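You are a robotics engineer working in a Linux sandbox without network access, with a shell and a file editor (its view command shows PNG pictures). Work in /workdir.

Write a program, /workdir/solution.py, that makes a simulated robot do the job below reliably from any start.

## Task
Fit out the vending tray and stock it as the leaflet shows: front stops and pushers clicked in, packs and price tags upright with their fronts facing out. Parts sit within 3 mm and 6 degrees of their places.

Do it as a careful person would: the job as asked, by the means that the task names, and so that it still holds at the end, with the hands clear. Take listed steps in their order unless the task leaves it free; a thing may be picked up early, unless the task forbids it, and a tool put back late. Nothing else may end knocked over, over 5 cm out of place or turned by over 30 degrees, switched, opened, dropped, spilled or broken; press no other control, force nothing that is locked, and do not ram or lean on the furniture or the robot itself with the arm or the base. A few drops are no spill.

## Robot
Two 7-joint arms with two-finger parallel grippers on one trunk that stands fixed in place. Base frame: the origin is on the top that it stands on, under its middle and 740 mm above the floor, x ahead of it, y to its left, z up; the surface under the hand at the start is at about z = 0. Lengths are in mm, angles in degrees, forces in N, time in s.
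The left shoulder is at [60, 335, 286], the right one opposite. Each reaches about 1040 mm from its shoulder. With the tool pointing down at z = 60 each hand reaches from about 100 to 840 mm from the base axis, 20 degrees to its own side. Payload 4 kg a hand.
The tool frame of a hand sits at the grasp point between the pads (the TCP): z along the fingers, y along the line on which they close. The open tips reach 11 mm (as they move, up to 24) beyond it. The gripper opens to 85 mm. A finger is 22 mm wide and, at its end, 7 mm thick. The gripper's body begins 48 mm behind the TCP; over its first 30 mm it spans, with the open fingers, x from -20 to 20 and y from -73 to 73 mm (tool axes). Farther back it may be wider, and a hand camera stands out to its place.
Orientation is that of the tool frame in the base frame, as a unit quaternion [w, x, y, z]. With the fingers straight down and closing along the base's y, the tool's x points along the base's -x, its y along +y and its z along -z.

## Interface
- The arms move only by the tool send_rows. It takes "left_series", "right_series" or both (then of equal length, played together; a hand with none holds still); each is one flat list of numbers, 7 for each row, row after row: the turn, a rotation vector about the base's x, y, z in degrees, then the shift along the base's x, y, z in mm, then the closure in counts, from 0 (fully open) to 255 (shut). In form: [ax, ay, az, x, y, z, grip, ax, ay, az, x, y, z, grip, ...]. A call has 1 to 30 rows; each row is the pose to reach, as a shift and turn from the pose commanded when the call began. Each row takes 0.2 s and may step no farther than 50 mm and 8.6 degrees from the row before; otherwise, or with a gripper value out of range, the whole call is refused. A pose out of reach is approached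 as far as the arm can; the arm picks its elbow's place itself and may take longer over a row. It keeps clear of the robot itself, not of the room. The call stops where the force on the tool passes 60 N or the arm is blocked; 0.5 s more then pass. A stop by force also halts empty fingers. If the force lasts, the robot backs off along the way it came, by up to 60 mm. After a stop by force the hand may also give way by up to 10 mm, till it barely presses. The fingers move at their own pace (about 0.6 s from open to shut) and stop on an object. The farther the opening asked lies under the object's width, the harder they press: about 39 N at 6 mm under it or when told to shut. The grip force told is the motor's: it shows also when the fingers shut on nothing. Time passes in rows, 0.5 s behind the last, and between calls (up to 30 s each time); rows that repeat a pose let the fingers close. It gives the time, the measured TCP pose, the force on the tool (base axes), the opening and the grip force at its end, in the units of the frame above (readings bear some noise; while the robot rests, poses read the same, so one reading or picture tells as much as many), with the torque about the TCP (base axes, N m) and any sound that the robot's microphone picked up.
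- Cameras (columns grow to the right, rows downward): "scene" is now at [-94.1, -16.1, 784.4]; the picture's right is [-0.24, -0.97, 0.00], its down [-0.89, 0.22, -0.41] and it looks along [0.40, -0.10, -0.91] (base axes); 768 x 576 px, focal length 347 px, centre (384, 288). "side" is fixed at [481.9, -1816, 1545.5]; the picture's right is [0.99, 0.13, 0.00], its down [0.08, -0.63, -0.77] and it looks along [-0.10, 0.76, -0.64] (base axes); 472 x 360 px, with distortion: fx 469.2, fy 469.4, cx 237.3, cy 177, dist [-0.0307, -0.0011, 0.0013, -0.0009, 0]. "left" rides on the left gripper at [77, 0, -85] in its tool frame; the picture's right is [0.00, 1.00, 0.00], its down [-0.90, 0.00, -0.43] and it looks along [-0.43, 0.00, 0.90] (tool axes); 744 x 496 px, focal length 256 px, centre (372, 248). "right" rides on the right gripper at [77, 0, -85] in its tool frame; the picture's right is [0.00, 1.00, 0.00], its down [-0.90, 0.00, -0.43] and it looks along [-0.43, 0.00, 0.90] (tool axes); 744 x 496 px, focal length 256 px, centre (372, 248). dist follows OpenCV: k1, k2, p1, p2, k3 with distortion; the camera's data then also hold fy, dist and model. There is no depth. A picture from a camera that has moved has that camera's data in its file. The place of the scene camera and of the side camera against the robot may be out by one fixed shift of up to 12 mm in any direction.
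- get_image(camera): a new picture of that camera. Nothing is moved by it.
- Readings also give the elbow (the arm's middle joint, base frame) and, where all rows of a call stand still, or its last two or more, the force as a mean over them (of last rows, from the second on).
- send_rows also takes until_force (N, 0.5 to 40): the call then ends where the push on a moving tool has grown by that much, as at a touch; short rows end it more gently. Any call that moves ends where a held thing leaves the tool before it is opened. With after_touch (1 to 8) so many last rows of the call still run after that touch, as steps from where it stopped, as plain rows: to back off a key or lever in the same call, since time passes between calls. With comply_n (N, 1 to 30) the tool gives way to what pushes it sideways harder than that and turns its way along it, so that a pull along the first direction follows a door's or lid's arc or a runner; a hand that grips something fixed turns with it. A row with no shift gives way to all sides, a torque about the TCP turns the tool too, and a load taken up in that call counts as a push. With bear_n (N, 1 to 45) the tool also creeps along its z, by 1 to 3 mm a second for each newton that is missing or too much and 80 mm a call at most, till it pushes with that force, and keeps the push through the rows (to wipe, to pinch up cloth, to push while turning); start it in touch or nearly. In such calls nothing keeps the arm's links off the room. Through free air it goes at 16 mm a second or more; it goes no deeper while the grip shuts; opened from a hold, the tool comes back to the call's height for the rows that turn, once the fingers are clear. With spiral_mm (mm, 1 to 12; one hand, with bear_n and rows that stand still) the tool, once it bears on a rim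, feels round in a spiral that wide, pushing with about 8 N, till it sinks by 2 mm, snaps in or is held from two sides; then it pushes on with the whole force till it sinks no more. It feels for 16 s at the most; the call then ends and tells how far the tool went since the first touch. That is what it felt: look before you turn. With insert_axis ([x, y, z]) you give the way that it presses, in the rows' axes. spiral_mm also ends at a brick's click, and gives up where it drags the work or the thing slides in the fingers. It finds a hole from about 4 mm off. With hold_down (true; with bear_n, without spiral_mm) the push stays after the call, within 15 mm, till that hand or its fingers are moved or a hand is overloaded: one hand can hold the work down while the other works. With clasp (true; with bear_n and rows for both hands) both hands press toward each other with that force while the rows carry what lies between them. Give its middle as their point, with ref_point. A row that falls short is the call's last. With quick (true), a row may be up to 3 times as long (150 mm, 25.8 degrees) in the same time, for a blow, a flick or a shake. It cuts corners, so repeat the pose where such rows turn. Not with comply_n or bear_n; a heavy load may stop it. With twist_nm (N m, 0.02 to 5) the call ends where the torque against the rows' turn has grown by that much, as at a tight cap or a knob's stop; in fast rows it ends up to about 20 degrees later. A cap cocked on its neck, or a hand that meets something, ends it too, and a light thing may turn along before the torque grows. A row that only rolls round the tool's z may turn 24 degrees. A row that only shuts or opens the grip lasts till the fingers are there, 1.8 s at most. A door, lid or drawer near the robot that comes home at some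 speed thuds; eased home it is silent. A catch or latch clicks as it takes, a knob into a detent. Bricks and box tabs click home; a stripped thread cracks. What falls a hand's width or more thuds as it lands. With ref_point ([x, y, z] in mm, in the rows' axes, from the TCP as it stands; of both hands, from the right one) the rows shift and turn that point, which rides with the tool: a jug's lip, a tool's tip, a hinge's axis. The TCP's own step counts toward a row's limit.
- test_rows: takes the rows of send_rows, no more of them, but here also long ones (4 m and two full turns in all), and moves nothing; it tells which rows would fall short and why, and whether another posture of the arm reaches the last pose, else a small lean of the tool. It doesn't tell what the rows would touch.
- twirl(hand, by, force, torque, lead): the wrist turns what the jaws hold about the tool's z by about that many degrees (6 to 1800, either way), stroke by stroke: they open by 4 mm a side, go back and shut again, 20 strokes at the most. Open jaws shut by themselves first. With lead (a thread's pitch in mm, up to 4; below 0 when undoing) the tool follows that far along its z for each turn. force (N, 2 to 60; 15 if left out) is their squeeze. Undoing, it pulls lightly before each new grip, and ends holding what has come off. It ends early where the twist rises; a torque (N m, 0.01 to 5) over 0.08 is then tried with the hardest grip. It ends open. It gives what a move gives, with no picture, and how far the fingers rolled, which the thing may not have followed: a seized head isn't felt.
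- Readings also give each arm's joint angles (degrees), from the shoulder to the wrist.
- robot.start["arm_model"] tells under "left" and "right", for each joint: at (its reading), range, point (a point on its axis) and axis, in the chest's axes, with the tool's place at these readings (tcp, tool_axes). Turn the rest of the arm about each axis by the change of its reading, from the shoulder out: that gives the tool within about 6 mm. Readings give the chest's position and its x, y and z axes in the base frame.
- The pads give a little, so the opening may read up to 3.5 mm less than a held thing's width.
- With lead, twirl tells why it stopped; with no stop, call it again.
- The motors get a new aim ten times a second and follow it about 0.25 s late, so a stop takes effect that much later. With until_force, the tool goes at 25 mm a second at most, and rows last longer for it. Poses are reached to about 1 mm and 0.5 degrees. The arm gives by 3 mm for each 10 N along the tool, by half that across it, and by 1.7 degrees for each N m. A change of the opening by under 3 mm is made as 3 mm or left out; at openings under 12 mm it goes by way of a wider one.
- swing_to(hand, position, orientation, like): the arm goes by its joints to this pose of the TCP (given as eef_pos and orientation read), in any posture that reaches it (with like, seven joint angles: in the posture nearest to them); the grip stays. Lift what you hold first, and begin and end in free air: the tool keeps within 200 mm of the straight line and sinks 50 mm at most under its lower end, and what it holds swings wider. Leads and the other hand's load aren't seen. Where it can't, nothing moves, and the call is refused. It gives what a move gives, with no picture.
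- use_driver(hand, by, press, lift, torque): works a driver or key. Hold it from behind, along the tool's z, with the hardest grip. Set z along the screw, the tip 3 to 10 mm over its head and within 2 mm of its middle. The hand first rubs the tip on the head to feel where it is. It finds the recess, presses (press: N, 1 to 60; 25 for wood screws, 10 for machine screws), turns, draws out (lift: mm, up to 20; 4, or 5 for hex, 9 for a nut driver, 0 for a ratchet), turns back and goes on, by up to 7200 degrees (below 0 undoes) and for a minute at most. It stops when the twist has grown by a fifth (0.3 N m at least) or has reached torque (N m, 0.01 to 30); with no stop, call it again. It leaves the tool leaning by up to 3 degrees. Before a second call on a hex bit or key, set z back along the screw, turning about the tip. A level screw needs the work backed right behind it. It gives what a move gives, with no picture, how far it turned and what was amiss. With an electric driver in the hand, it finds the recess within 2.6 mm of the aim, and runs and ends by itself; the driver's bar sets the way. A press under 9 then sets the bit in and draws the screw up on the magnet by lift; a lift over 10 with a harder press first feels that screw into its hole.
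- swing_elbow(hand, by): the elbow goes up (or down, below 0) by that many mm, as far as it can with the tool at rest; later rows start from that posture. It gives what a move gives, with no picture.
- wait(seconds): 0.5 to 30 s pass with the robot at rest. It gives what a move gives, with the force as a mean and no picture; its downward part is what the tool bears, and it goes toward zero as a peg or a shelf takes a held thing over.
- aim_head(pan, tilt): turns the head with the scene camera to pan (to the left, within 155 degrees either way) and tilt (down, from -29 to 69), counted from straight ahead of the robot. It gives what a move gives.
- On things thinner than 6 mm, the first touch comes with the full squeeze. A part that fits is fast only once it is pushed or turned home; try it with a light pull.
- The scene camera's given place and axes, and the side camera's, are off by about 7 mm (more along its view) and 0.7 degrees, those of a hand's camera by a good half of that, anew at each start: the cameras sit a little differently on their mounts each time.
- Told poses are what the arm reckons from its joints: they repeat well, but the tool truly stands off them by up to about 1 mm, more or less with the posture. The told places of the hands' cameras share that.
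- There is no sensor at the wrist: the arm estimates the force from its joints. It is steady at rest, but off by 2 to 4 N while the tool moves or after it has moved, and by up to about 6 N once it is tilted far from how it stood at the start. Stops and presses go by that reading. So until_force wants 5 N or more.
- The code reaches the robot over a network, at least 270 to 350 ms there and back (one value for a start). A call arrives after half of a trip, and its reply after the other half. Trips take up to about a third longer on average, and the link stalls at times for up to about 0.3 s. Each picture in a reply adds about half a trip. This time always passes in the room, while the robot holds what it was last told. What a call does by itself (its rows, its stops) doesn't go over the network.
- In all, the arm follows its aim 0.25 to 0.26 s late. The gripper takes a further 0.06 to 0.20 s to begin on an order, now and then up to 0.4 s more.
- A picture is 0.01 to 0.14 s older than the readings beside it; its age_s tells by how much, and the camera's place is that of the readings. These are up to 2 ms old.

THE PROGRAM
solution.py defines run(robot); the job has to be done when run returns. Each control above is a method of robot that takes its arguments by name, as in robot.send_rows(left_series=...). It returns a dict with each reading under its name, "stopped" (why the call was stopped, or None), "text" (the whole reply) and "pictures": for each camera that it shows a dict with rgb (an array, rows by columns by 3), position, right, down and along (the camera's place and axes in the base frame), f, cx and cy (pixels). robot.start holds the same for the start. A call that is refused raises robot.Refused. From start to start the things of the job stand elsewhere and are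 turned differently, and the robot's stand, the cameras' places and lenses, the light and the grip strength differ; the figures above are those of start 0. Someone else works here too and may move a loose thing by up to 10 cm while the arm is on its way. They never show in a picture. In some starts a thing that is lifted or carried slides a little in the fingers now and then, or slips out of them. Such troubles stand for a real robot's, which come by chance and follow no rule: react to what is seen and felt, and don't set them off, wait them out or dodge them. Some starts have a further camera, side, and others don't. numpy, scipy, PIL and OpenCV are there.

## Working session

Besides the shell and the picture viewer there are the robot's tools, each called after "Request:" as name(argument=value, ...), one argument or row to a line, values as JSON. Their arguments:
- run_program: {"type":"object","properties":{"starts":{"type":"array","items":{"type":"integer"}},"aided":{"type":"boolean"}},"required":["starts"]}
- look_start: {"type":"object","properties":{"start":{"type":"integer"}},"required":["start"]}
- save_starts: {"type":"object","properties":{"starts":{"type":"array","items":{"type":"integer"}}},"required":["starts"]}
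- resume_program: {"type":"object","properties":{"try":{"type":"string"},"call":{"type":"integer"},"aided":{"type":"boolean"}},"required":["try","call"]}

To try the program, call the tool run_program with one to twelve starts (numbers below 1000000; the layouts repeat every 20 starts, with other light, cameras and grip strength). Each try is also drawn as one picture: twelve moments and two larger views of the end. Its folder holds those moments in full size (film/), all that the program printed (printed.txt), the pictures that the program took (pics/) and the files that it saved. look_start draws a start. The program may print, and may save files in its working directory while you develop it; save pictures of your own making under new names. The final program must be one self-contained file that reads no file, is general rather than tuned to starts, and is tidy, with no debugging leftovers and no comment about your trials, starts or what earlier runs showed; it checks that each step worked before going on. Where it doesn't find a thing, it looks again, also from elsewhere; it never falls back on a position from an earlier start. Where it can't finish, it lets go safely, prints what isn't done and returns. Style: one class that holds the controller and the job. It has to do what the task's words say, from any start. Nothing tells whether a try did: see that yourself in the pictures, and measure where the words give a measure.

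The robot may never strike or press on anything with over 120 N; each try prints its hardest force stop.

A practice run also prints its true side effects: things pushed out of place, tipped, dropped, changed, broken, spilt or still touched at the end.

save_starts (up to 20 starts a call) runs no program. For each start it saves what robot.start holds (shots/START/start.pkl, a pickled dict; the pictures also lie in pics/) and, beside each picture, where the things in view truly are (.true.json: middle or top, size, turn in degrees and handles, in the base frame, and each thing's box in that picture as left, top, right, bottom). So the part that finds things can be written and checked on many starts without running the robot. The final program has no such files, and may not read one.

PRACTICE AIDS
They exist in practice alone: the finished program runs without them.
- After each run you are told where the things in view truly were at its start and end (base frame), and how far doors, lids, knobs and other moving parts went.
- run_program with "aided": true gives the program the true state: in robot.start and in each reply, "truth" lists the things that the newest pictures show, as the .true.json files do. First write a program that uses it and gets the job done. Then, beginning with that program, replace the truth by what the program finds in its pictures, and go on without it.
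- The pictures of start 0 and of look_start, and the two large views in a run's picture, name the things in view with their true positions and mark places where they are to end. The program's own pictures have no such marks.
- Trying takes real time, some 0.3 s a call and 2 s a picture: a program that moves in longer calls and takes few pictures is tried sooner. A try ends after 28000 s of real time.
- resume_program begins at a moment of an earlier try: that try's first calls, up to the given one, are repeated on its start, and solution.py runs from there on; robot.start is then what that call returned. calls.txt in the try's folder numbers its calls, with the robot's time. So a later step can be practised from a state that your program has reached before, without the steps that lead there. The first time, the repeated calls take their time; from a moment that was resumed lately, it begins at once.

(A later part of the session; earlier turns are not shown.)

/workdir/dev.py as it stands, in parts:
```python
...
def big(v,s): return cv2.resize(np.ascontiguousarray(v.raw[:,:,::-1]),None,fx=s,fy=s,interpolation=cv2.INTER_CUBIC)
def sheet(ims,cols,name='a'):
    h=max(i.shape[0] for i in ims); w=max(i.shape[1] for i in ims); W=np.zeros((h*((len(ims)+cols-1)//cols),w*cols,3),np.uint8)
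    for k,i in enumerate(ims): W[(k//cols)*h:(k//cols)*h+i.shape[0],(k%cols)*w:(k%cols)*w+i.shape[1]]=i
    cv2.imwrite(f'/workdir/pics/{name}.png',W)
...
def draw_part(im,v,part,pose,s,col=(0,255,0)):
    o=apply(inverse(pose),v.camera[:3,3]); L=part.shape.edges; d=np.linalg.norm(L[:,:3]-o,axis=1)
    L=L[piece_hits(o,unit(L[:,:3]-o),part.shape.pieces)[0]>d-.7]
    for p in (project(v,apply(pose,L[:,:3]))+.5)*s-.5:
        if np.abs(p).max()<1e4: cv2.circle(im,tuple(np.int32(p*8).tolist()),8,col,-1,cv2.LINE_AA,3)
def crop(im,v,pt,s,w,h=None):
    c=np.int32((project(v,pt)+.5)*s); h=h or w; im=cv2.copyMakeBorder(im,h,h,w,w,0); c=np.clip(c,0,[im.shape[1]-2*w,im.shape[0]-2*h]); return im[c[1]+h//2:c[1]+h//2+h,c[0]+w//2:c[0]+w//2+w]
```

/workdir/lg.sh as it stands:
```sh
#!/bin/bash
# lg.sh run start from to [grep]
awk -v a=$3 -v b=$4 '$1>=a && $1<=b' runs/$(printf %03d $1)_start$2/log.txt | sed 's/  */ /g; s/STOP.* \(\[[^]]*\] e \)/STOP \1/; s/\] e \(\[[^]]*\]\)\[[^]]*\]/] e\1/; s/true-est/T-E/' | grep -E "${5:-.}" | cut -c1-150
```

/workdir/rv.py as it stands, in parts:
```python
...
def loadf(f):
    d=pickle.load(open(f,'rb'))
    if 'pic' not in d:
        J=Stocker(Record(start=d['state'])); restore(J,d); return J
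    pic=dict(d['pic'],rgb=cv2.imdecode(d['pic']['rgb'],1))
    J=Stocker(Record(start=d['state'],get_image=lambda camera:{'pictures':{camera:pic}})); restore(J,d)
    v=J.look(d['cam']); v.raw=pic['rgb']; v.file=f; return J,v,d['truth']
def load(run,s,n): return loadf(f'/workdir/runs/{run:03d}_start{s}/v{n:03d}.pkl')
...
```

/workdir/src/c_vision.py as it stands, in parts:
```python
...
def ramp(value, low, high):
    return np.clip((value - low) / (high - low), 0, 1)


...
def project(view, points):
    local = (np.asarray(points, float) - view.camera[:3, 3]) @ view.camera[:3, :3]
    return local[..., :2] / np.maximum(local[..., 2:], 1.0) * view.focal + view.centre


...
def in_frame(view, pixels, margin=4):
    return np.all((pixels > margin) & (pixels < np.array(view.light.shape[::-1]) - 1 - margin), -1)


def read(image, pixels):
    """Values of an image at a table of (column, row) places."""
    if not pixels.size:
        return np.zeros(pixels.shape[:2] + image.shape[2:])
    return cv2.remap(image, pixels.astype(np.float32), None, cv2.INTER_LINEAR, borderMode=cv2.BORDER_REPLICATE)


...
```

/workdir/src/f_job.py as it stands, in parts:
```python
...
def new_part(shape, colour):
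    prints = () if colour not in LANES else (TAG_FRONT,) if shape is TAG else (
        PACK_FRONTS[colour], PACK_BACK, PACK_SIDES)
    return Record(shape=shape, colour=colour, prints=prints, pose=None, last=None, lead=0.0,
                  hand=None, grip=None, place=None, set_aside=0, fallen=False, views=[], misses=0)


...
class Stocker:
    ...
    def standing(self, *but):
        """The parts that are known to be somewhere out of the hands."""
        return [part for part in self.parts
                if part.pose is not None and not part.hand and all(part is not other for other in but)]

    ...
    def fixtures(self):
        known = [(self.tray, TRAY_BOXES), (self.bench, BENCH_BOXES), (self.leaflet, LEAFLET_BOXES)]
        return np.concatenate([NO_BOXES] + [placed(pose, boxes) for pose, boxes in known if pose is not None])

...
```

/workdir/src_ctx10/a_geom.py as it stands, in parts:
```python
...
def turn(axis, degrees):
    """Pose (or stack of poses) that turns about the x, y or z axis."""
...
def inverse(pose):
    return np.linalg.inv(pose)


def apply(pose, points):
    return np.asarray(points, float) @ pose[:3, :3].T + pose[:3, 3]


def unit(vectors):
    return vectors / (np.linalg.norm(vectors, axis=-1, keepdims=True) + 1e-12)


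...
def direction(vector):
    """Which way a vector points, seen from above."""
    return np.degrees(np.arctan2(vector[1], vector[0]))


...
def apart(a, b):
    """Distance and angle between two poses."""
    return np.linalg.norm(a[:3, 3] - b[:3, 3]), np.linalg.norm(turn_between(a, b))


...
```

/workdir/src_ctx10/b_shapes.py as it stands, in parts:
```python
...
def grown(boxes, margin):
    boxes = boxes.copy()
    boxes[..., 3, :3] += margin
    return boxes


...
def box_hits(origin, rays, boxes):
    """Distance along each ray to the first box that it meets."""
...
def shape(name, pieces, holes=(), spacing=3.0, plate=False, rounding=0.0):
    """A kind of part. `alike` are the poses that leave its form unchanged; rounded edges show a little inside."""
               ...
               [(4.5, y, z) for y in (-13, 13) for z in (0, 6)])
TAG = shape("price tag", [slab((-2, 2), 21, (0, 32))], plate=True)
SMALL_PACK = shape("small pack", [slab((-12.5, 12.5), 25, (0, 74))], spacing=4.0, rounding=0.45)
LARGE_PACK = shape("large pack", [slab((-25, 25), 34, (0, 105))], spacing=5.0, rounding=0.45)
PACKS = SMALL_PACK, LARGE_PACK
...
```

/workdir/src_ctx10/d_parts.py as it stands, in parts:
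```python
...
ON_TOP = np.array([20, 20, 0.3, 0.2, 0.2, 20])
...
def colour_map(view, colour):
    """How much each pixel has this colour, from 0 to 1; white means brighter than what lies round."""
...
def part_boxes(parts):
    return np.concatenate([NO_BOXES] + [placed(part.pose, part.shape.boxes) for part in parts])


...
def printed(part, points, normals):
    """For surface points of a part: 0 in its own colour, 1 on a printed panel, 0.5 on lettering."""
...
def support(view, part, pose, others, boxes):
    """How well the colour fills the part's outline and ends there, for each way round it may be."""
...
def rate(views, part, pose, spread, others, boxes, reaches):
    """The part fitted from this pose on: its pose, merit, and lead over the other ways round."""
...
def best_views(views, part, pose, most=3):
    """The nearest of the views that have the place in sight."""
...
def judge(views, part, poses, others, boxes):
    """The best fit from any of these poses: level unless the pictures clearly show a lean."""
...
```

```bash
cd /workdir && cat rv.py; cat t26.py; cat t25.py
```

```text
from dev import *
SH={x.name:x for x in (DIVIDER,STOP,PUSHER,TAG,SMALL_PACK,LARGE_PACK)}
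def restore(job,c):
    for k in ("gaps","mounts","tray","bench","leaflet","shunned"): setattr(job,k,c[k])
    for p,q in zip(job.parts,c["parts"]):
        vars(p).update(q,shape=SH[q["shape"]],place=None if q["place"] is None else job.places[q["place"]])
        if p.place: p.place.part=p
def loadf(f):
    d=pickle.load(open(f,'rb'))
    if 'pic' not in d:
        J=Stocker(Record(start=d['state'])); restore(J,d); return J
    pic=dict(d['pic'],rgb=cv2.imdecode(d['pic']['rgb'],1))
    J=Stocker(Record(start=d['state'],get_image=lambda camera:{'pictures':{camera:pic}})); restore(J,d)
    v=J.look(d['cam']); v.raw=pic['rgb']; v.file=f; return J,v,d['truth']
def load(run,s,n): return loadf(f'/workdir/runs/{run:03d}_start{s}/v{n:03d}.pkl')
def overlay(J,v,s=2,tray=None):
    im=big(v,s)
    for p in J.parts:
        if p.hand: draw_part(im,v,p,J.tool(p.hand)@p.grip,s,(0,0,255))
        elif p.pose is not None: draw_part(im,v,p,p.pose,s)
    return im
if __name__=='__main__':
    run,s=map(int,sys.argv[1:3]); ims=[]
    for n in sys.argv[3:]:
        J,v,t=load(run,s,int(n.rstrip('r'))); z=2 if len(sys.argv)==4 else 1
        ims.append(big(v,z) if n.endswith('r') else overlay(J,v,z))
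    sheet(ims,min(2,len(ims)))
# signed print leads, old and new, for printed parts whose way round is known
from rv import *
import dev
s=open('/tmp/d_old.py').read(); ns=dict(vars(dev)); exec(s[s.index('def support('):s.index('def hole_marks')],ns); old=ns['support']
R={}
for d in sorted(sum((glob.glob(f'runs/{a}') for a in sys.argv[1].split(',')),[])):
    for f in sorted(glob.glob(d+'/v*.pkl'))[14::2]:
        J,v,T=loadf(f)
        for p in J.standing():
            if p.prints and (p.lead>6 or p.place) and not p.fallen and best_views([v],p,p.pose) and np.linalg.norm(v.camera[:3,3]-p.pose[:3,3])<420:
                O=J.standing(p),J.fixtures(); ft=rate([v],p,p.pose,ON_TOP,*O,(4,2.5,1.5))
                if ft.merit<0.55: continue
                pose=min((ft.pose@m for m in p.shape.alike),key=lambda w:apart(w,p.pose)[1]); r=[]
                for fn in (old,support):
                    su=fn(v,p,pose,*O); r.append((su.scores[0]-su.scores[1:].max())*np.sqrt(su.pixels)*su.share)
                R.setdefault((p.shape.name,p.colour,bool(p.place)),[]).append(r)
                if min(r)<-2.5: print(f[5:],p.colour,p.shape.name,bool(p.place),np.round(r,1))
for k in sorted(R): print(k,len(R[k]),*np.percentile(R[k],[0,1,25,50,75,95],axis=0).T.round(1))
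from rv import *
ims=[]
for a in sys.argv[1:]:
    run,s,n=map(int,a.split(':')[:3]); col=a.split(':')[3]
    J,v,T=load(run,s,n); p=[q for q in J.parts if q.shape is TAG and q.colour==col][0]
    f=judge([v],p,[p.pose],J.standing(p),J.fixtures()); su=support(v,p,f.pose,J.standing(p),J.fixtures())
    print(a,apply(inverse(f.pose),v.camera[:3,3]).round(),f'm{f.merit:.2f} L{f.lead:.1f}',su.scores,round(su.pixels))
    im=big(v,6); draw_part(im,v,p,f.pose,6); ims.append(crop(im,v,apply(f.pose,TAG.middle),6,400,300))
    ims.append(cv2.resize(ortho(v,f.pose,(1,25,-25),(2,35,-3),0,-2,8),(400,300)))
    m=cv2.resize((255*colour_map(v,col)).astype(np.uint8),None,fx=6,fy=6); ims.append(crop(cv2.cvtColor(m,cv2.COLOR_GRAY2BGR),v,apply(f.pose,TAG.middle),6,400,300))
sheet(ims,3)
```

```bash
cd /workdir && export OMP_NUM_THREADS=1; grep -n " look " runs/020_start111/log.txt | awk '{print $1,$2,$3,$4,$5}' | tr '\n' ';' | cut -c1-3500; echo; python3 - <<'E'
from rv import *
import glob
last=None
for f in sorted(glob.glob('runs/020_start111/v*.pkl')):
    d=pickle.load(open(f,'rb'))
    ps=[q for q in d['parts'] if q['shape']=='small pack' and q['colour']=='teal']
    q=ps[0]
    if q['pose'] is None: continue
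    s=(q['pose'][:3,3].round(),round(direction(q['pose'][:,0])),round(q['pose'][2,2]),round(q['lead'],1))
    if str(s)!=last: print(f[-8:],s); last=str(s)
E
```

```text
5: 14.6 look 1 scene;8: 24.5 look 2 left;11: 29.6 look 3 left;14: 34.4 look 4 left;18: 44.7 look 5 left;21: 48.9 look 6 left;26: 66.3 look 7 right;29: 70.6 look 8 right;32: 74.9 look 9 right;35: 79.8 look 10 right;38: 82.6 look 11 right;41: 87.0 look 12 right;46: 102.2 look 13 left;74: 141.1 look 14 left;85: 146.7 look 15 left;98: 162.2 look 16 left;107: 174.5 look 17 left;117: 190.6 look 18 left;127: 196.2 look 19 left;139: 213.8 look 20 left;152: 230.8 look 21 left;161: 245.7 look 22 left;169: 250.2 look 23 left;181: 267.2 look 24 left;190: 279.6 look 25 left;198: 292.2 look 26 left;203: 296.3 look 27 left;212: 312.6 look 28 left;227: 333.6 look 29 left;237: 343.9 look 30 left;242: 347.9 look 31 left;250: 362.6 look 32 left;272: 402.4 look 33 right;277: 407.7 look 34 right;287: 431.3 look 35 right;305: 453.2 look 36 right;309: 457.1 look 37 right;327: 501.2 look 38 left;347: 528.8 look 39 left;352: 533.6 look 40 left;361: 549.6 look 41 left;385: 577.5 look 42 left;389: 581.5 look 43 left;397: 595.7 look 44 left;419: 622.8 look 45 left;424: 626.2 look 46 left;433: 640.1 look 47 left;456: 668.0 look 48 left;463: 672.1 look 49 left;473: 686.5 look 50 left;486: 702.8 look 51 left;494: 708.8 look 52 left;499: 712.4 look 53 left;508: 726.3 look 54 left;517: 738.6 look 55 left;525: 744.5 look 56 left;529: 748.2 look 57 left;537: 762.3 look 58 left;546: 774.4 look 59 left;555: 783.5 look 60 left;561: 787.0 look 61 left;571: 801.9 look 62 left;580: 814.5 look 63 left;591: 829.9 look 64 right;595: 832.7 look 65 right;610: 865.9 look 66 right;616: 869.6 look 67 right;626: 885.3 look 68 right;635: 900.1 look 69 right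;644: 910.2 look 70 right;648: 915.1 look 71 right;656: 929.4 look 72 right;665: 942.8 look 73 right;673: 949.2 look 74 right;677: 951.9 look 75 right;685: 964.7 look 76 right;694: 979.0 look 77 right;702: 989.8 look 78 right;710:1006.4 look 79 right call;719:1020.3 look 80 right call;726:1022.8 look 81 right call;729:1029.3 look 82 right call;

v014.pkl (array([ 455., -239.,   -0.]), -128, 1, np.float64(10.5))
v049.pkl (array([ 455., -238.,   -0.]), -128, 1, np.float64(10.5))
v050.pkl (array([ 454., -239.,    0.]), 52, 1, np.float64(10.5))
v071.pkl (array([ 456., -237.,   -0.]), 53, 1, np.float64(10.5))
v072.pkl (array([ 456., -238.,   -0.]), 52, 1, np.float64(10.5))
v073.pkl (array([ 314., -120.,   11.]), 0, 1, np.float64(10.5))
v074.pkl (array([ 313., -120.,   12.]), 0, 1, np.float64(10.5))
v077.pkl (array([ 314., -121.,   12.]), -1, 1, np.float64(10.5))
v078.pkl (array([ 313., -121.,   12.]), -1, 1, np.float64(10.5))
v080.pkl (array([ 313., -120.,   12.]), 0, 1, np.float64(10.5))
```

```bash
cd /workdir && export OMP_NUM_THREADS=1; cat dev.py | head -60; cat > t27.py <<'E'
# per-view signed print evidence for one part: run start colour shape idx views...
from rv import *
run,s=map(int,sys.argv[1:3]); col,sh,idx=sys.argv[3],sys.argv[4],int(sys.argv[5]); ims=[]
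for n in sys.argv[6:]:
    J,v,T=load(run,s,int(n)); p=[q for q in J.parts if q.shape.name.startswith(sh) and q.colour==col][idx]
    O=J.standing(p),J.fixtures(); f=judge([v],p,[p.pose],*O)
    pose=min((f.pose@m for m in p.shape.alike),key=lambda w:apart(w,p.pose)[1]); su=support(v,p,pose,*O)
    print(n,round(direction(pose[:,0])),apply(inverse(pose),v.camera[:3,3]).round(),f'm{f.merit:.2f} L{f.lead:.1f}',su.scores.round(2).tolist(),round(su.pixels))
    im=big(v,4); ims.append(crop(im,v,apply(f.pose,p.shape.middle),4,330,300))
    m=cv2.resize((255*colour_map(v,col)).astype(np.uint8),None,fx=4,fy=4); m=cv2.cvtColor(m,cv2.COLOR_GRAY2BGR); draw_part(m,v,p,f.pose,4); ims.append(crop(m,v,apply(f.pose,p.shape.middle),4,330,300))
sheet(ims,4)
E
python3 t27.py 20 111 teal small 0 48 49 70 71
```

```text
import pickle,glob,json,time,sys
for f in sorted(glob.glob('/workdir/src/[a-f]_*.py')): exec(compile(open(f).read(),f,'exec'))
np.set_printoptions(precision=2,suppress=True,linewidth=170)
def tool_of(r,h):
    T=shift(*r[h+'_eef_pos']); T[:3,:3]=Rotation.from_quat(r[h+'_orientation'],scalar_first=True).as_matrix(); return T
def hand_view(pic,r,h,name=''):
    v=make_view(pic); v.hand=h; v.name=name; v.tool=tool_of(r,h); v.raw=pic['rgb']; v.gap=r[h+'_finger_gap']
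    v.screens=placed(v.tool,gripper_boxes(v.gap)[:-3]); v.blind=box_mask(v,grown(v.screens,4)); return v
def snapview(f,h):
    d=pickle.load(open(f,'rb')); return hand_view(d['pic'],d['r'],h,f.split('snap_')[1][:-4])
def calib(views,tray):
    S=[]
    for v in views:
        sc,p=match_tray(v,tray[:2,3],30,[np.degrees(np.arctan2(tray[1,0],tray[0,0]))],1.5)
        p,e,n=fit_lines(v,STRIPES,p,np.array([5,5,8,1,1,2.]),reaches=(7,4,2)); S.append((v,e)); v.q=(round(sc,2),n)
    return calibrate(S,tray)
def setcam(v,mounts):
    v.camera=v.told@mounts[v.hand]; v.blind=box_mask(v,grown(v.screens,1.5))
def draw_boxes(im,v,B,s=1,col=(0,255,0)):
    for c in corners(B):
        if ((c-v.camera[:3,3])@v.camera[:3,2]).min()<5: continue
        p=(project(v,c)+.5)*s-.5
        for i in range(8):
            for b in(1,2,4):
                if not i&b: cv2.line(im,tuple(np.int32(p[i]*8).tolist()),tuple(np.int32(p[i|b]*8).tolist()),col,1,cv2.LINE_AA,3)
def big(v,s): return cv2.resize(np.ascontiguousarray(v.raw[:,:,::-1]),None,fx=s,fy=s,interpolation=cv2.INTER_CUBIC)
def sheet(ims,cols,name='a'):
    h=max(i.shape[0] for i in ims); w=max(i.shape[1] for i in ims); W=np.zeros((h*((len(ims)+cols-1)//cols),w*cols,3),np.uint8)
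    for k,i in enumerate(ims): W[(k//cols)*h:(k//cols)*h+i.shape[0],(k%cols)*w:(k%cols)*w+i.shape[1]]=i
    cv2.imwrite(f'/workdir/pics/{name}.png',W)
def pyaw(T): return np.degrees(np.arctan2(T[1,0],T[0,0]))
def ortho(v,frame,a,b,plane,val,s=8,gain=1.0,gamma=.7):
    """a: (axis,from,to) across ; b: (axis,from,to) down ; plane axis = val"""
    ua=np.arange(a[1],a[2],np.sign(a[2]-a[1])/s); ub=np.arange(b[1],b[2],np.sign(b[2]-b[1])/s)
    P=np.zeros((len(ub),len(ua),3)); P[...,a[0]]=ua[None]; P[...,b[0]]=ub[:,None]; P[...,plane]=val
    px=project(v,apply(frame,P)).astype(np.float32)
    im=cv2.remap(np.ascontiguousarray(v.raw[:,:,::-1]),px[...,0],px[...,1],cv2.INTER_CUBIC)
    im=np.clip(255*(im/255.*gain)**gamma,0,255).astype(np.uint8)
    st=1 if s>=10 else 2 if s>=5 else 10 if s>=1.5 else 20; lab=5 if s>=10 else 10 if s>=4 else 20 if s>=2 else 100 if s<1.5 else 50
    for k,(ax,f,t) in enumerate((a,b)):
        for u in range(int(min(f,t)),int(max(f,t))+1):
            if u%st: continue
            p=int(round(abs(u-f)*s)); L=12 if u%lab==0 else 5
            cv2.line(im,(p,0) if k==0 else (0,p),(p,L) if k==0 else (L,p),(0,255,255),1)
            if u%lab==0: cv2.putText(im,str(u),(p-12,24) if k==0 else (14,p+4),0,.4,(0,255,255),1)
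    return im
def draw_part(im,v,part,pose,s,col=(0,255,0)):
    o=apply(inverse(pose),v.camera[:3,3]); L=part.shape.edges; d=np.linalg.norm(L[:,:3]-o,axis=1)
    L=L[piece_hits(o,unit(L[:,:3]-o),part.shape.pieces)[0]>d-.7]
    for p in (project(v,apply(pose,L[:,:3]))+.5)*s-.5:
        if np.abs(p).max()<1e4: cv2.circle(im,tuple(np.int32(p*8).tolist()),8,col,-1,cv2.LINE_AA,3)
def crop(im,v,pt,s,w,h=None):
    c=np.int32((project(v,pt)+.5)*s); h=h or w; im=cv2.copyMakeBorder(im,h,h,w,w,0); c=np.clip(c,0,[im.shape[1]-2*w,im.shape[0]-2*h]); return im[c[1]+h//2:c[1]+h//2+h,c[0]+w//2:c[0]+w//2+w]
48 -128 [-29. -21. 228.] m0.78 L2.0 [0.94, 0.96, 0.94, 0.95] 6886
49 -128 [-30. -20. 185.] m0.71 L6.4 [0.86, 0.93, 0.9, 0.9] 9253
70 53 [ 77.   3. 227.] m0.79 L3.3 [0.83, 0.88, 0.85, 0.81] 4396
71 52 [ 79.   5. 217.] m0.80 L3.2 [0.82, 0.86, 0.84, 0.79] 4972
```

View /workdir/pics/a.png

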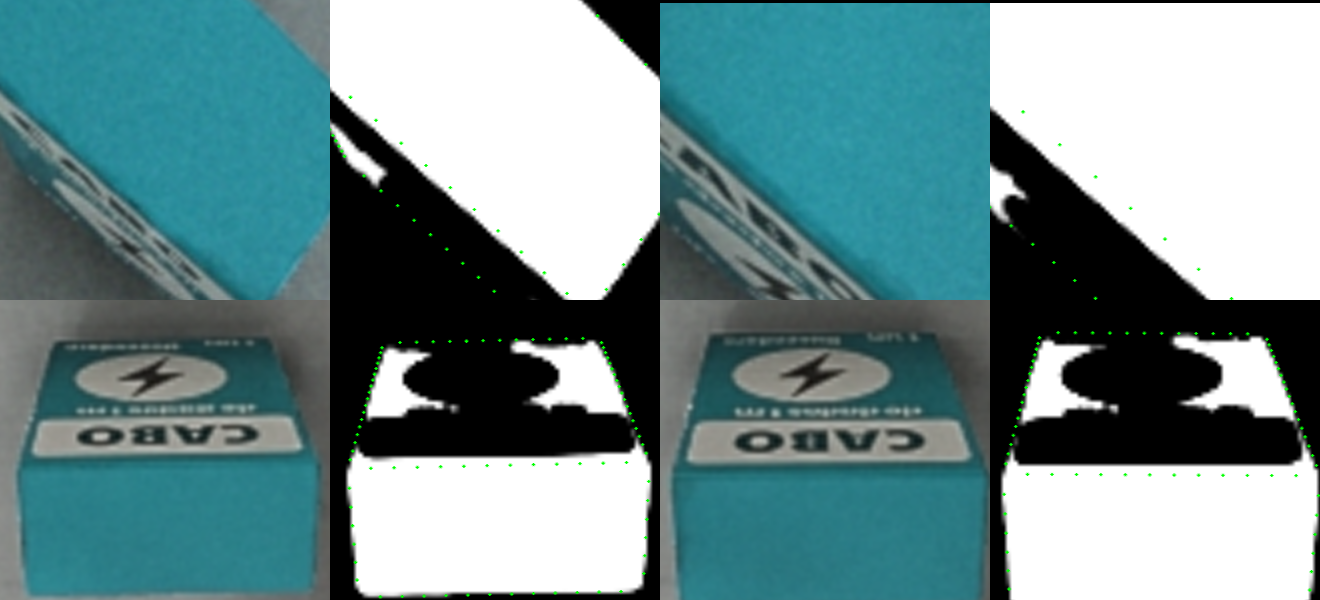

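```bash
cd /workdir && export OMP_NUM_THREADS=1; ls runs | tr '\n' ' '; ls shots | tr '\n' ' '; ls shots/11 shots/11/pics runs/020_start111 | grep -v '^[vc][0-9]' | tr '\n' ' '; python3 -c "
import json,glob
for f in glob.glob('shots/11/pics/*scene*.true.json'): print(json.dumps(json.load(open(f)))[:700])"; df -h /workdir | tail -1
```

```text
002_start0 003_start0 004_start4 005_start1 006_start10 006_start14 006_start2 006_start3 007_start0 007_start1 007_start12 007_start13 007_start15 007_start17 007_start18 007_start19 007_start7 007_start8 008_start1 008_start4 009_start1 009_start13 009_start2 009_start4 009_start5 009_start6 010_start1 010_start13 011_start0 011_start1 011_start10 011_start13 011_start2 011_start4 011_start5 011_start6 012_start2 012_start20 012_start23 012_start25 012_start26 012_start28 012_start30 012_start32 012_start33 012_start34 012_start37 012_start4 013_start2 013_start20 013_start23 013_start25 013_start26 013_start28 013_start30 013_start32 013_start33 013_start34 013_start37 013_start4 014_start28 015_start28 015_start30 016_start40 016_start41 016_start42 016_start43 016_start46 016_start47 016_start48 016_start49 016_start50 016_start52 016_start55 016_start57 017_start61 017_start62 017_start64 017_start65 017_start68 017_start69 017_start71 017_start73 017_start74 017_start76 017_start78 017_start79 018_start80 018_start82 018_start83 018_start84 018_start86 018_start87 018_start88 018_start90 018_start92 018_start95 018_start97 018_start99 019_start84 020_start100 020_start101 020_start104 020_start105 020_start109 020_start110 020_start111 020_start113 020_start114 020_start115 020_start116 020_start118 0 1 10 11 12 13 14 15 16 17 18 19 2 3 4 5 6 7 8 9 runs/020_start111: calls.txt film film.png log.txt pics printed.txt solution.py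  shots/11: pics start.pkl  shots/11/pics: 000_left.json 000_left.png 000_left.true.json 000_right.json 000_right.png 000_right.true.json 000_scene.json 000_scene.png 000_scene.true.json 000_side.json 000_side.png 000_side.true.json {"time_s": 0.0, "things": [{"name": "lane divider", "centre": [422.0, 300.0, 20.0], "size": [4.0, 163.0, 40.0], "yaw": -90.0, "tilt": 0, "foot_top_z": [0.0, 40.0], "box": [254, 228, 268, 287]}, {"name": "lane divider", "centre": [398.0, 227.0, 24.0], "size": [4.0, 163.0, 40.0], "yaw": -90.0, "tilt": 0, "foot_top_z": [4.0, 44.0], "box": [283, 234, 294, 294]}, {"name": "lane divider", "centre": [398.0, 193.0, 24.0], "size": [4.0, 163.0, 40.0], "yaw": -90.0, "tilt": 0, "foot_top_z": [4.0, 44.0], "box": [297, 233, 306, 294]}, {"name": "lane divider", "centre": [398.0, 159.0, 24.0], "size": [4.0, 163.0, 40.0], "yaw": -90.0, "tilt": 0, "foot_top_z": [4.0, 44.0], "box": [312, 233, 319, 293]}, {"nam
/dev/vda        252G  6.4G   75G   8% /
```

```bash
cd /workdir && export OMP_NUM_THREADS=1; cat > t28.py <<'E'
# dataset of print samples with known way round
from rv import *
def skin(sh):
    rows=[]
    for ax,sg in itertools.product((0,1),(-1,1)):
        w,h=sh.size[1-ax],sh.size[2]
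        if w<10: continue
        for u in np.linspace(-w/2+2,w/2-2,int(w/2)-1):
            for z in np.linspace(1.5,h-1.5,int(h/2)):
                p=np.zeros(6); p[ax]=sg*sh.size[ax]/2; p[1-ax]=u; p[2]=z; p[3+ax]=sg; rows.append(p)
    return np.array(rows)
SK={s.name:skin(s) for s in (TAG,SMALL_PACK,LARGE_PACK)}
if __name__=='__main__':
  out=[]
  for d in sorted(sum((glob.glob(f'runs/{a}') for a in sys.argv[1].split(',')),[])):
    s=int(d.split('start')[1]); T=sum((json.load(open(f))['things'] for f in glob.glob(f'shots/{s%20}/pics/*.true.json')),[])
    files=sorted(glob.glob(d+'/v*.pkl')); J0=None
    for f in files:
        q=pickle.load(open(f,'rb'))
        if q['mounts'] and sum(p['pose'] is not None for p in q['parts'])>10: J0=loadf(f)[0]; break
    for f in files[1:]:
        J,v,_=loadf(f)
        if v.hand=='scene': continue
        if not J.mounts: J=J0; v.camera=v.told@J.mounts[v.hand]
        for p in J.standing():
            if not p.prints or not best_views([v],p,p.pose) or np.linalg.norm(v.camera[:3,3]-p.pose[:3,3])>620: continue
            c=apply(p.pose,p.shape.middle)
            if p.place: true=p.pose
            else:
                m=[t for t in T if np.allclose(sorted(t['size']),sorted(p.shape.size),atol=1.1) and np.linalg.norm(c-t['centre'])<6]
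                if not m or p.fallen or p.set_aside: continue
                true=turn('z',m[0]['yaw']+90)
            O=J.standing(p),J.fixtures(); ft=rate([v],p,p.pose,ON_TOP,*O,(4,2.5,1.5))
            if ft.merit<0.5: continue
            pose=min((ft.pose@m for m in p.shape.alike),key=lambda w:apart(w,true)[1])
            if apart(pose,true)[1]>15: continue
            K=SK[p.shape.name]; P=apply(pose,K[:,:3]); L=P-v.camera[:3,3]; dep=np.linalg.norm(L,axis=1); cos=-np.sum(unit(L)*(K[:,3:]@pose[:3,:3].T),1)
            px=project(v,P); B=np.concatenate([grown(v.screens,1),grown(O[1],1),grown(part_boxes(O[0]),1)])
            seen=(cos>0.03)&in_frame(v,px,1)&(box_hits(v.camera[:3,3],unit(L),B)>dep)
            su=support(v,p,pose,*O); old=(su.scores[0]-su.scores[1:].max())*np.sqrt(su.pixels)*su.share
            out.append(dict(f=f,shape=p.shape.name,colour=p.colour,seated=bool(p.place),pose=pose,idx=np.nonzero(seen)[0].astype(np.int16),rgb=read(v.rgb,px[None,seen])[0].astype(np.float16),cos=cos[seen].astype(np.float16),scale=(v.focal/(L@v.camera[:3,2]))[seen].astype(np.float16),old=old,merit=ft.merit))
    print(d,len(out),flush=True)
  pickle.dump(out,open(sys.argv[2],'wb'))
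E
(python3 t28.py '016*,017*' /tmp/pr_a.pkl > /tmp/pr_a.txt 2>&1 & python3 t28.py '018*,020*' /tmp/pr_b.pkl > /tmp/pr_b.txt 2>&1; wait); tail -n 2 /tmp/pr_a.txt /tmp/pr_b.txt
```

```text
==> /tmp/pr_a.txt <==
runs/017_start78 6978
runs/017_start79 7384

==> /tmp/pr_b.txt <==
runs/020_start116 7420
runs/020_start118 7666
```

```bash
cd /workdir && ./lg.sh 20 114 0 2100 '!!|== fill|FIT|OK|^ ?[0-9.]+ - |plan|STIR|LOW' | awk 'NR<=150' | cut -c1-130
```

```text
 14.3 - view_of
 25.8 - view_of
 30.2 - view_of
 35.5 - view_of
 45.8 - view_of
 50.5 - view_of
 66.2 - view_of
 74.5 - view_of
 84.5 - view_of
 89.5 - view_of
 94.7 - view_of
 100.0 - view_of
 115.5 == fill ['white divider at x -8, y -100'] call 51
 115.5 plan left 0.8 [280.4 119.1 46.1] lean 0 open 18 cpu 2.2
 115.5 plan left 1.1 [298.5 227.2 48.6] lean 15 open 18 cpu 1.6
 115.5 plan left 1.1 [299.2 192.8 48.6] lean 15 open 18 cpu 1.6
 115.5 plan left 1.2 [297.8 261.6 48.6] lean 15 open 18 cpu 1.5
 115.5 plan left 0.6 [275.9 119.8 48.6] lean 15 open 18 cpu 1.9
 149.8 plan left -0.6 [280.7 119.6 46.1] lean 0 open 18 cpu 2.3
 156.2 plan left -0.6 [280.7 119.8 46.1] lean 0 open 18 cpu 2.1
 182.8 LOW [0.3 0.4 0.4]
 188.2 FIT white divider m0.88 sh0.98 L0 [-0.3 0.1 -0. ] 0.1 
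 188.2 OK white divider at x -8, y -100
 188.2 == fill ['white divider at x -8, y -40'] call 72
 188.2 plan left 0.9 [299.8 230.1 48.6] lean 15 open 18 cpu 1.6
 188.2 plan left 0.9 [299.8 195.3 48.6] lean 15 open 18 cpu 1.6
 188.2 plan left 1.0 [299.9 264.8 48.6] lean 15 open 18 cpu 1.3
 188.2 plan left 0.4 [299.8 195.3 48.6] lean 15 open 18 cpu 1.8
 204.8 plan left -0.4 [295.2 192.9 48.6] lean 15 open 18 cpu 1.8
 210.7 plan left -0.4 [298.4 192.7 48.6] lean 15 open 18 cpu 1.9
 232.6 LOW [-0.3 0.3 -4. ]
 237.6 FIT white divider m0.93 sh1.00 L0 [ 0.3 -0.1 0. ] 0.1 
 237.6 OK white divider at x -8, y -40
 237.6 == fill ['white divider at x -8, y 40'] call 93
 237.6 plan left 0.9 [298.5 228.3 48.6] lean 15 open 18 cpu 1.8
 237.6 plan left 0.9 [298.8 263.2 48.6] lean 15 open 18 cpu 1.4
 237.6 plan left 0.4 [298.5 228.3 48.6] lean 15 open 18 cpu 1.8
 248.9 plan left -0.4 [295.4 226.7 48.6] lean 15 open 18 cpu 1.4
 253.6 plan left -0.4 [294. 226.8 48.6] lean 15 open 18 cpu 1.8
 274.2 LOW [-0.9 -0. 8.2]
 279.6 FIT white divider m0.87 sh1.00 L0 [ 4.9 -0.5 7.8] 5.5 
 279.6 !! seat the divider is off by 9.3 mm and 5.5 degrees
 279.6 == fill ['white divider at x -8, y 40'] call 114
 279.6 - free_hands
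 285.3 - search
 285.3 - view_of
 288.3 - view_of
 299.7 - move_aside
 299.7 plan left 0.1 [229.4 -10.4 65.1] lean 5 open 18 cpu 1.8
 307.8 plan left -1.0 [229.2 -10.4 65.2] lean 5 open 18 cpu 1.9
 316.4 plan left -1.0 [229.2 -10.4 65.1] lean 5 open 18 cpu 1.9
 330.1 !! send the divider left the hand
 330.1 == fill ['white divider at x -8, y 40'] call 131
 330.1 - free_hands
 333.2 - search
 333.2 - view_of
 335.2 - view_of
 341.8 - view_of
 349.1 - move_aside
 349.1 plan left 0.1 [229.2 -10.4 64.9] lean 5 open 18 cpu 1.5
 360.9 plan left -1.0 [229. -10.4 65.2] lean 5 open 18 cpu 1.5
 367.4 plan left -0.9 [229.1 -10.4 65.2] lean 5 open 18 cpu 1.9
 380.9 - put_down
 386.0 !! send the divider left the hand
 386.0 == fill ['white divider at x -8, y 40'] call 153
 386.0 - free_hands
 386.0 - search
 386.0 - view_of
 388.1 - view_of
 393.7 - view_of
 401.9 - move_aside
 401.9 plan left 1.7 [211.7 -26.4 38.2] lean 7 open 54 cpu 0.8
 412.0 plan left 0.7 [211.8 -26.5 38.1] lean 7 open 54 cpu 0.8
 418.6 plan left 0.8 [211.7 -26.3 37.8] lean 7 open 54 cpu 0.5
 433.9 - put_down
 448.4 == fill ['white divider at x -8, y 40'] call 179
 448.4 plan left 6.7 handed [528.5 330.9 23. ] lean 0 open 54 cpu 1.1
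 448.4 plan left 0.8 [298.3 262.2 48.6] lean 15 open 18 cpu 1.4
 448.4 plan left 0.3 [298.3 262.2 48.6] lean 15 open 18 cpu 1.4
 458.7 plan left -0.4 [295.3 260.9 48.6] lean 15 open 18 cpu 1.4
 463.0 plan left -0.4 [294.5 260.9 48.6] lean 15 open 18 cpu 1.6
 493.5 STIR True [-0.8 -0.5 9.1] -> [ 3.7 -1.1 7.6] 10s
 496.0 LOW [ 3.7 -1.4 2.7]
 501.1 FIT white divider m0.85 sh1.00 L0 [8.6 0.2 6. ] 5.0 
 501.1 !! seat the divider is off by 10.5 mm and 5.0 degrees
 501.1 == fill ['white divider at x -8, y 40'] call 206
 501.1 - free_hands
 506.1 - search
 506.1 - view_of
 508.9 - view_of
 518.8 - move_aside
 518.8 plan left 0.1 [234.1 -11.4 65.1] lean 5 open 18 cpu 1.5
 531.0 plan left -0.9 [233.8 -11.5 65.1] lean 6 open 18 cpu 1.3
 537.2 plan left -0.9 [234.3 -11.4 65.4] lean 5 open 18 cpu 1.2
 551.9 !! send the divider left the hand
 551.9 == fill ['white divider at x -8, y 40'] call 223
 551.9 - free_hands
 555.0 - search
 555.0 - view_of
 557.0 - view_of
 563.5 - view_of
 570.2 - move_aside
 570.2 plan left 0.1 [234.5 -11.7 65.7] lean 5 open 18 cpu 1.7
 582.3 plan left -0.9 [234.3 -11.5 65.6] lean 5 open 18 cpu 1.2
 588.6 plan left -0.9 [234.7 -11.5 65.4] lean 5 open 18 cpu 1.4
 601.3 - put_down
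 615.6 == fill ['white divider at x -8, y 40'] call 248
 615.6 plan left 6.8 handed [528.5 330.9 23. ] lean 0 open 54 cpu 1.2
 615.6 plan left 0.0 [396. 468.5 46.1] lean 0 open 18 cpu 0.5
 622.0 plan left -1.0 [395.6 468.5 46.1] lean 0 open 18 cpu 0.5
 625.6 plan left -1.0 [395.6 468.4 46.1] lean 0 open 18 cpu 0.5
 642.2 !! send the divider left the hand
 642.2 == fill ['white divider at x -8, y 40'] call 260
 642.2 - free_hands
 645.3 - search
 645.3 - view_of
 647.8 - view_of
 654.8 - view_of
 662.4 - move_aside
 662.4 plan left 1.3 [226.6 -30. 49.6] lean 1 open 54 cpu 0.7
 670.0 plan left 0.2 [226.4 -30.1 49.7] lean 0 open 54 cpu 0.5
 676.0 plan left 0.2 [226.6 -30. 49.7] lean 0 open 54 cpu 0.8
 693.4 - put_down
 707.9 == fill ['white divider at x -8, y 40'] call 287
 707.9 plan left 6.8 handed [528. 331.5 23. ] lean 0 open 54 cpu 0.8
 707.9 plan left 6.1 handed [477.3 469.5 23. ] lean 0 open 54 cpu 0.3
 713.2 plan left 5.3 handed [474. 469.5 23. ] lean 0 open 54 cpu 0.3
 716.4 plan left 5.0 handed [483.4 469.4 23. ] lean 0 open 54 cpu 0.3
 730.3 - hand_over
 769.9 STIR True [ 0.6 0.6 10.7] -> [-0. 0.5 6.9] 3s
 772.4 LOW [-0.4 0.4 -0. ]
 777.7 FIT white divider m0.85 sh1.00 L0 [-0.4 0.6 0. ] 0.1 
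 777.7 OK white divider at x -8, y 40
 777.7 == fill ['white divider at x -8, y 100'] call 325
 777.7 plan left 7.2 handed [499.6 282.7 23. ] lean 0 open 54 cpu 1.1
 795.2 plan left 5.3 handed [495.2 274.6 23. ] lean 0 open 54 cpu 0.5
 798.9 plan left 5.3 handed [496.9 277.3 23. ] lean 0 open 54 cpu 0.5
 814.0 - hand_over
 852.3 LOW [0.2 0.7 0.5]
 857.7 FIT white divider m0.86 sh0.93 L0 [0.1 0.1 0. ] 0.2 
 857.7 OK white divider at x -8, y 100
 857.7 == fill ['blue front stop at x -72, y 70'] call 362
 857.7 plan right 7.7 handed [149.7 152.1 25.2] lean 5 open 64 cpu 0.8
 857.7 plan right 2.4 [ 44.2 134.9 41.1] lean 0 open 17 cpu 0.6
 857.7 plan right 10.6 handed [ 74.4 227.4 23.8] lean 40 open 58 cpu 0.2
 857.7 plan right 1.3 [ 44.2 134.9 41.1] lean 0 open 17 cpu 0.4
 865.1 plan right 1.2 [ 44.2 133.1 41.1] lean 0 open 17 cpu 0.5
 869.1 plan right 1.2 [ 44.3 132.9 41.1] lean 0 open 17 cpu 0.6
 891.5 LOW [ 0.1 -0.4 1.3]
 891.5 - press
```

```bash
cd /workdir && export OMP_NUM_THREADS=1; cat > t29.py <<'E'
from t28 import *
D=pickle.load(open('/tmp/pr_a.pkl','rb'))+pickle.load(open('/tmp/pr_b.pkl','rb'))
def paleness(rgb,K):
    sat=np.ptp(rgb,axis=1)/rgb.max(1); out=np.zeros(len(sat)); face=K[:,3]*2+K[:,4]
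    for k in np.unique(face): out[face==k]=1-sat[face==k]/np.percentile(sat[face==k],90)
    return np.clip(out,0,1)
if __name__=='__main__':
  ims=[]
  for sh,col in [('small pack','purple'),('small pack','teal'),('large pack','red'),('price tag','purple'),('price tag','red'),('price tag','teal')]:
    K=SK[sh]; S=np.zeros((len(K),3)); P=np.zeros(len(K)); W=np.zeros(len(K))+1e-6
    for d in D:
        if (d['shape'],d['colour'])==(sh,col) and len(d['idx'])>30:
            rgb=d['rgb'].astype(float); w=ramp(d['cos'].astype(float),.2,.4); S[d['idx']]+=rgb*w[:,None]; W[d['idx']]+=w; P[d['idx']]+=w*paleness(rgb,K[d['idx']])
    S/=W[:,None]; P/=W; p=new_part(SH[sh],col); M=printed(p,K[:,:3],K[:,3:]); nz=int(SH[sh].size[2]/2)
    rows=[np.clip(a.reshape(-1,nz,3).transpose(1,0,2)[::-1,:,::-1]*255,0,255).astype(np.uint8) for a in (S*.9,np.repeat(P[:,None],3,1),np.repeat(M[:,None],3,1))]
    ims.append(cv2.resize(np.vstack(rows),(440,450),interpolation=cv2.INTER_NEAREST))
    print(sh,col,[P[(M==m)&(W>1)].mean().round(2) for m in (0,.5,1)])
  sheet(ims,3)
E
python3 t29.py
```

```text
small pack purple [np.float64(0.39), np.float64(0.56), np.float64(0.4)]
small pack teal [np.float64(0.26), np.float64(0.47), np.float64(0.83)]
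large pack red [np.float64(0.15), np.float64(0.28), np.float64(0.86)]
price tag purple [np.float64(0.25), np.float64(0.5), np.float64(0.35)]
price tag red [np.float64(0.28), np.float64(0.34), np.float64(0.3)]
price tag teal [np.float64(0.27), np.float64(0.43), np.float64(0.41)]
```

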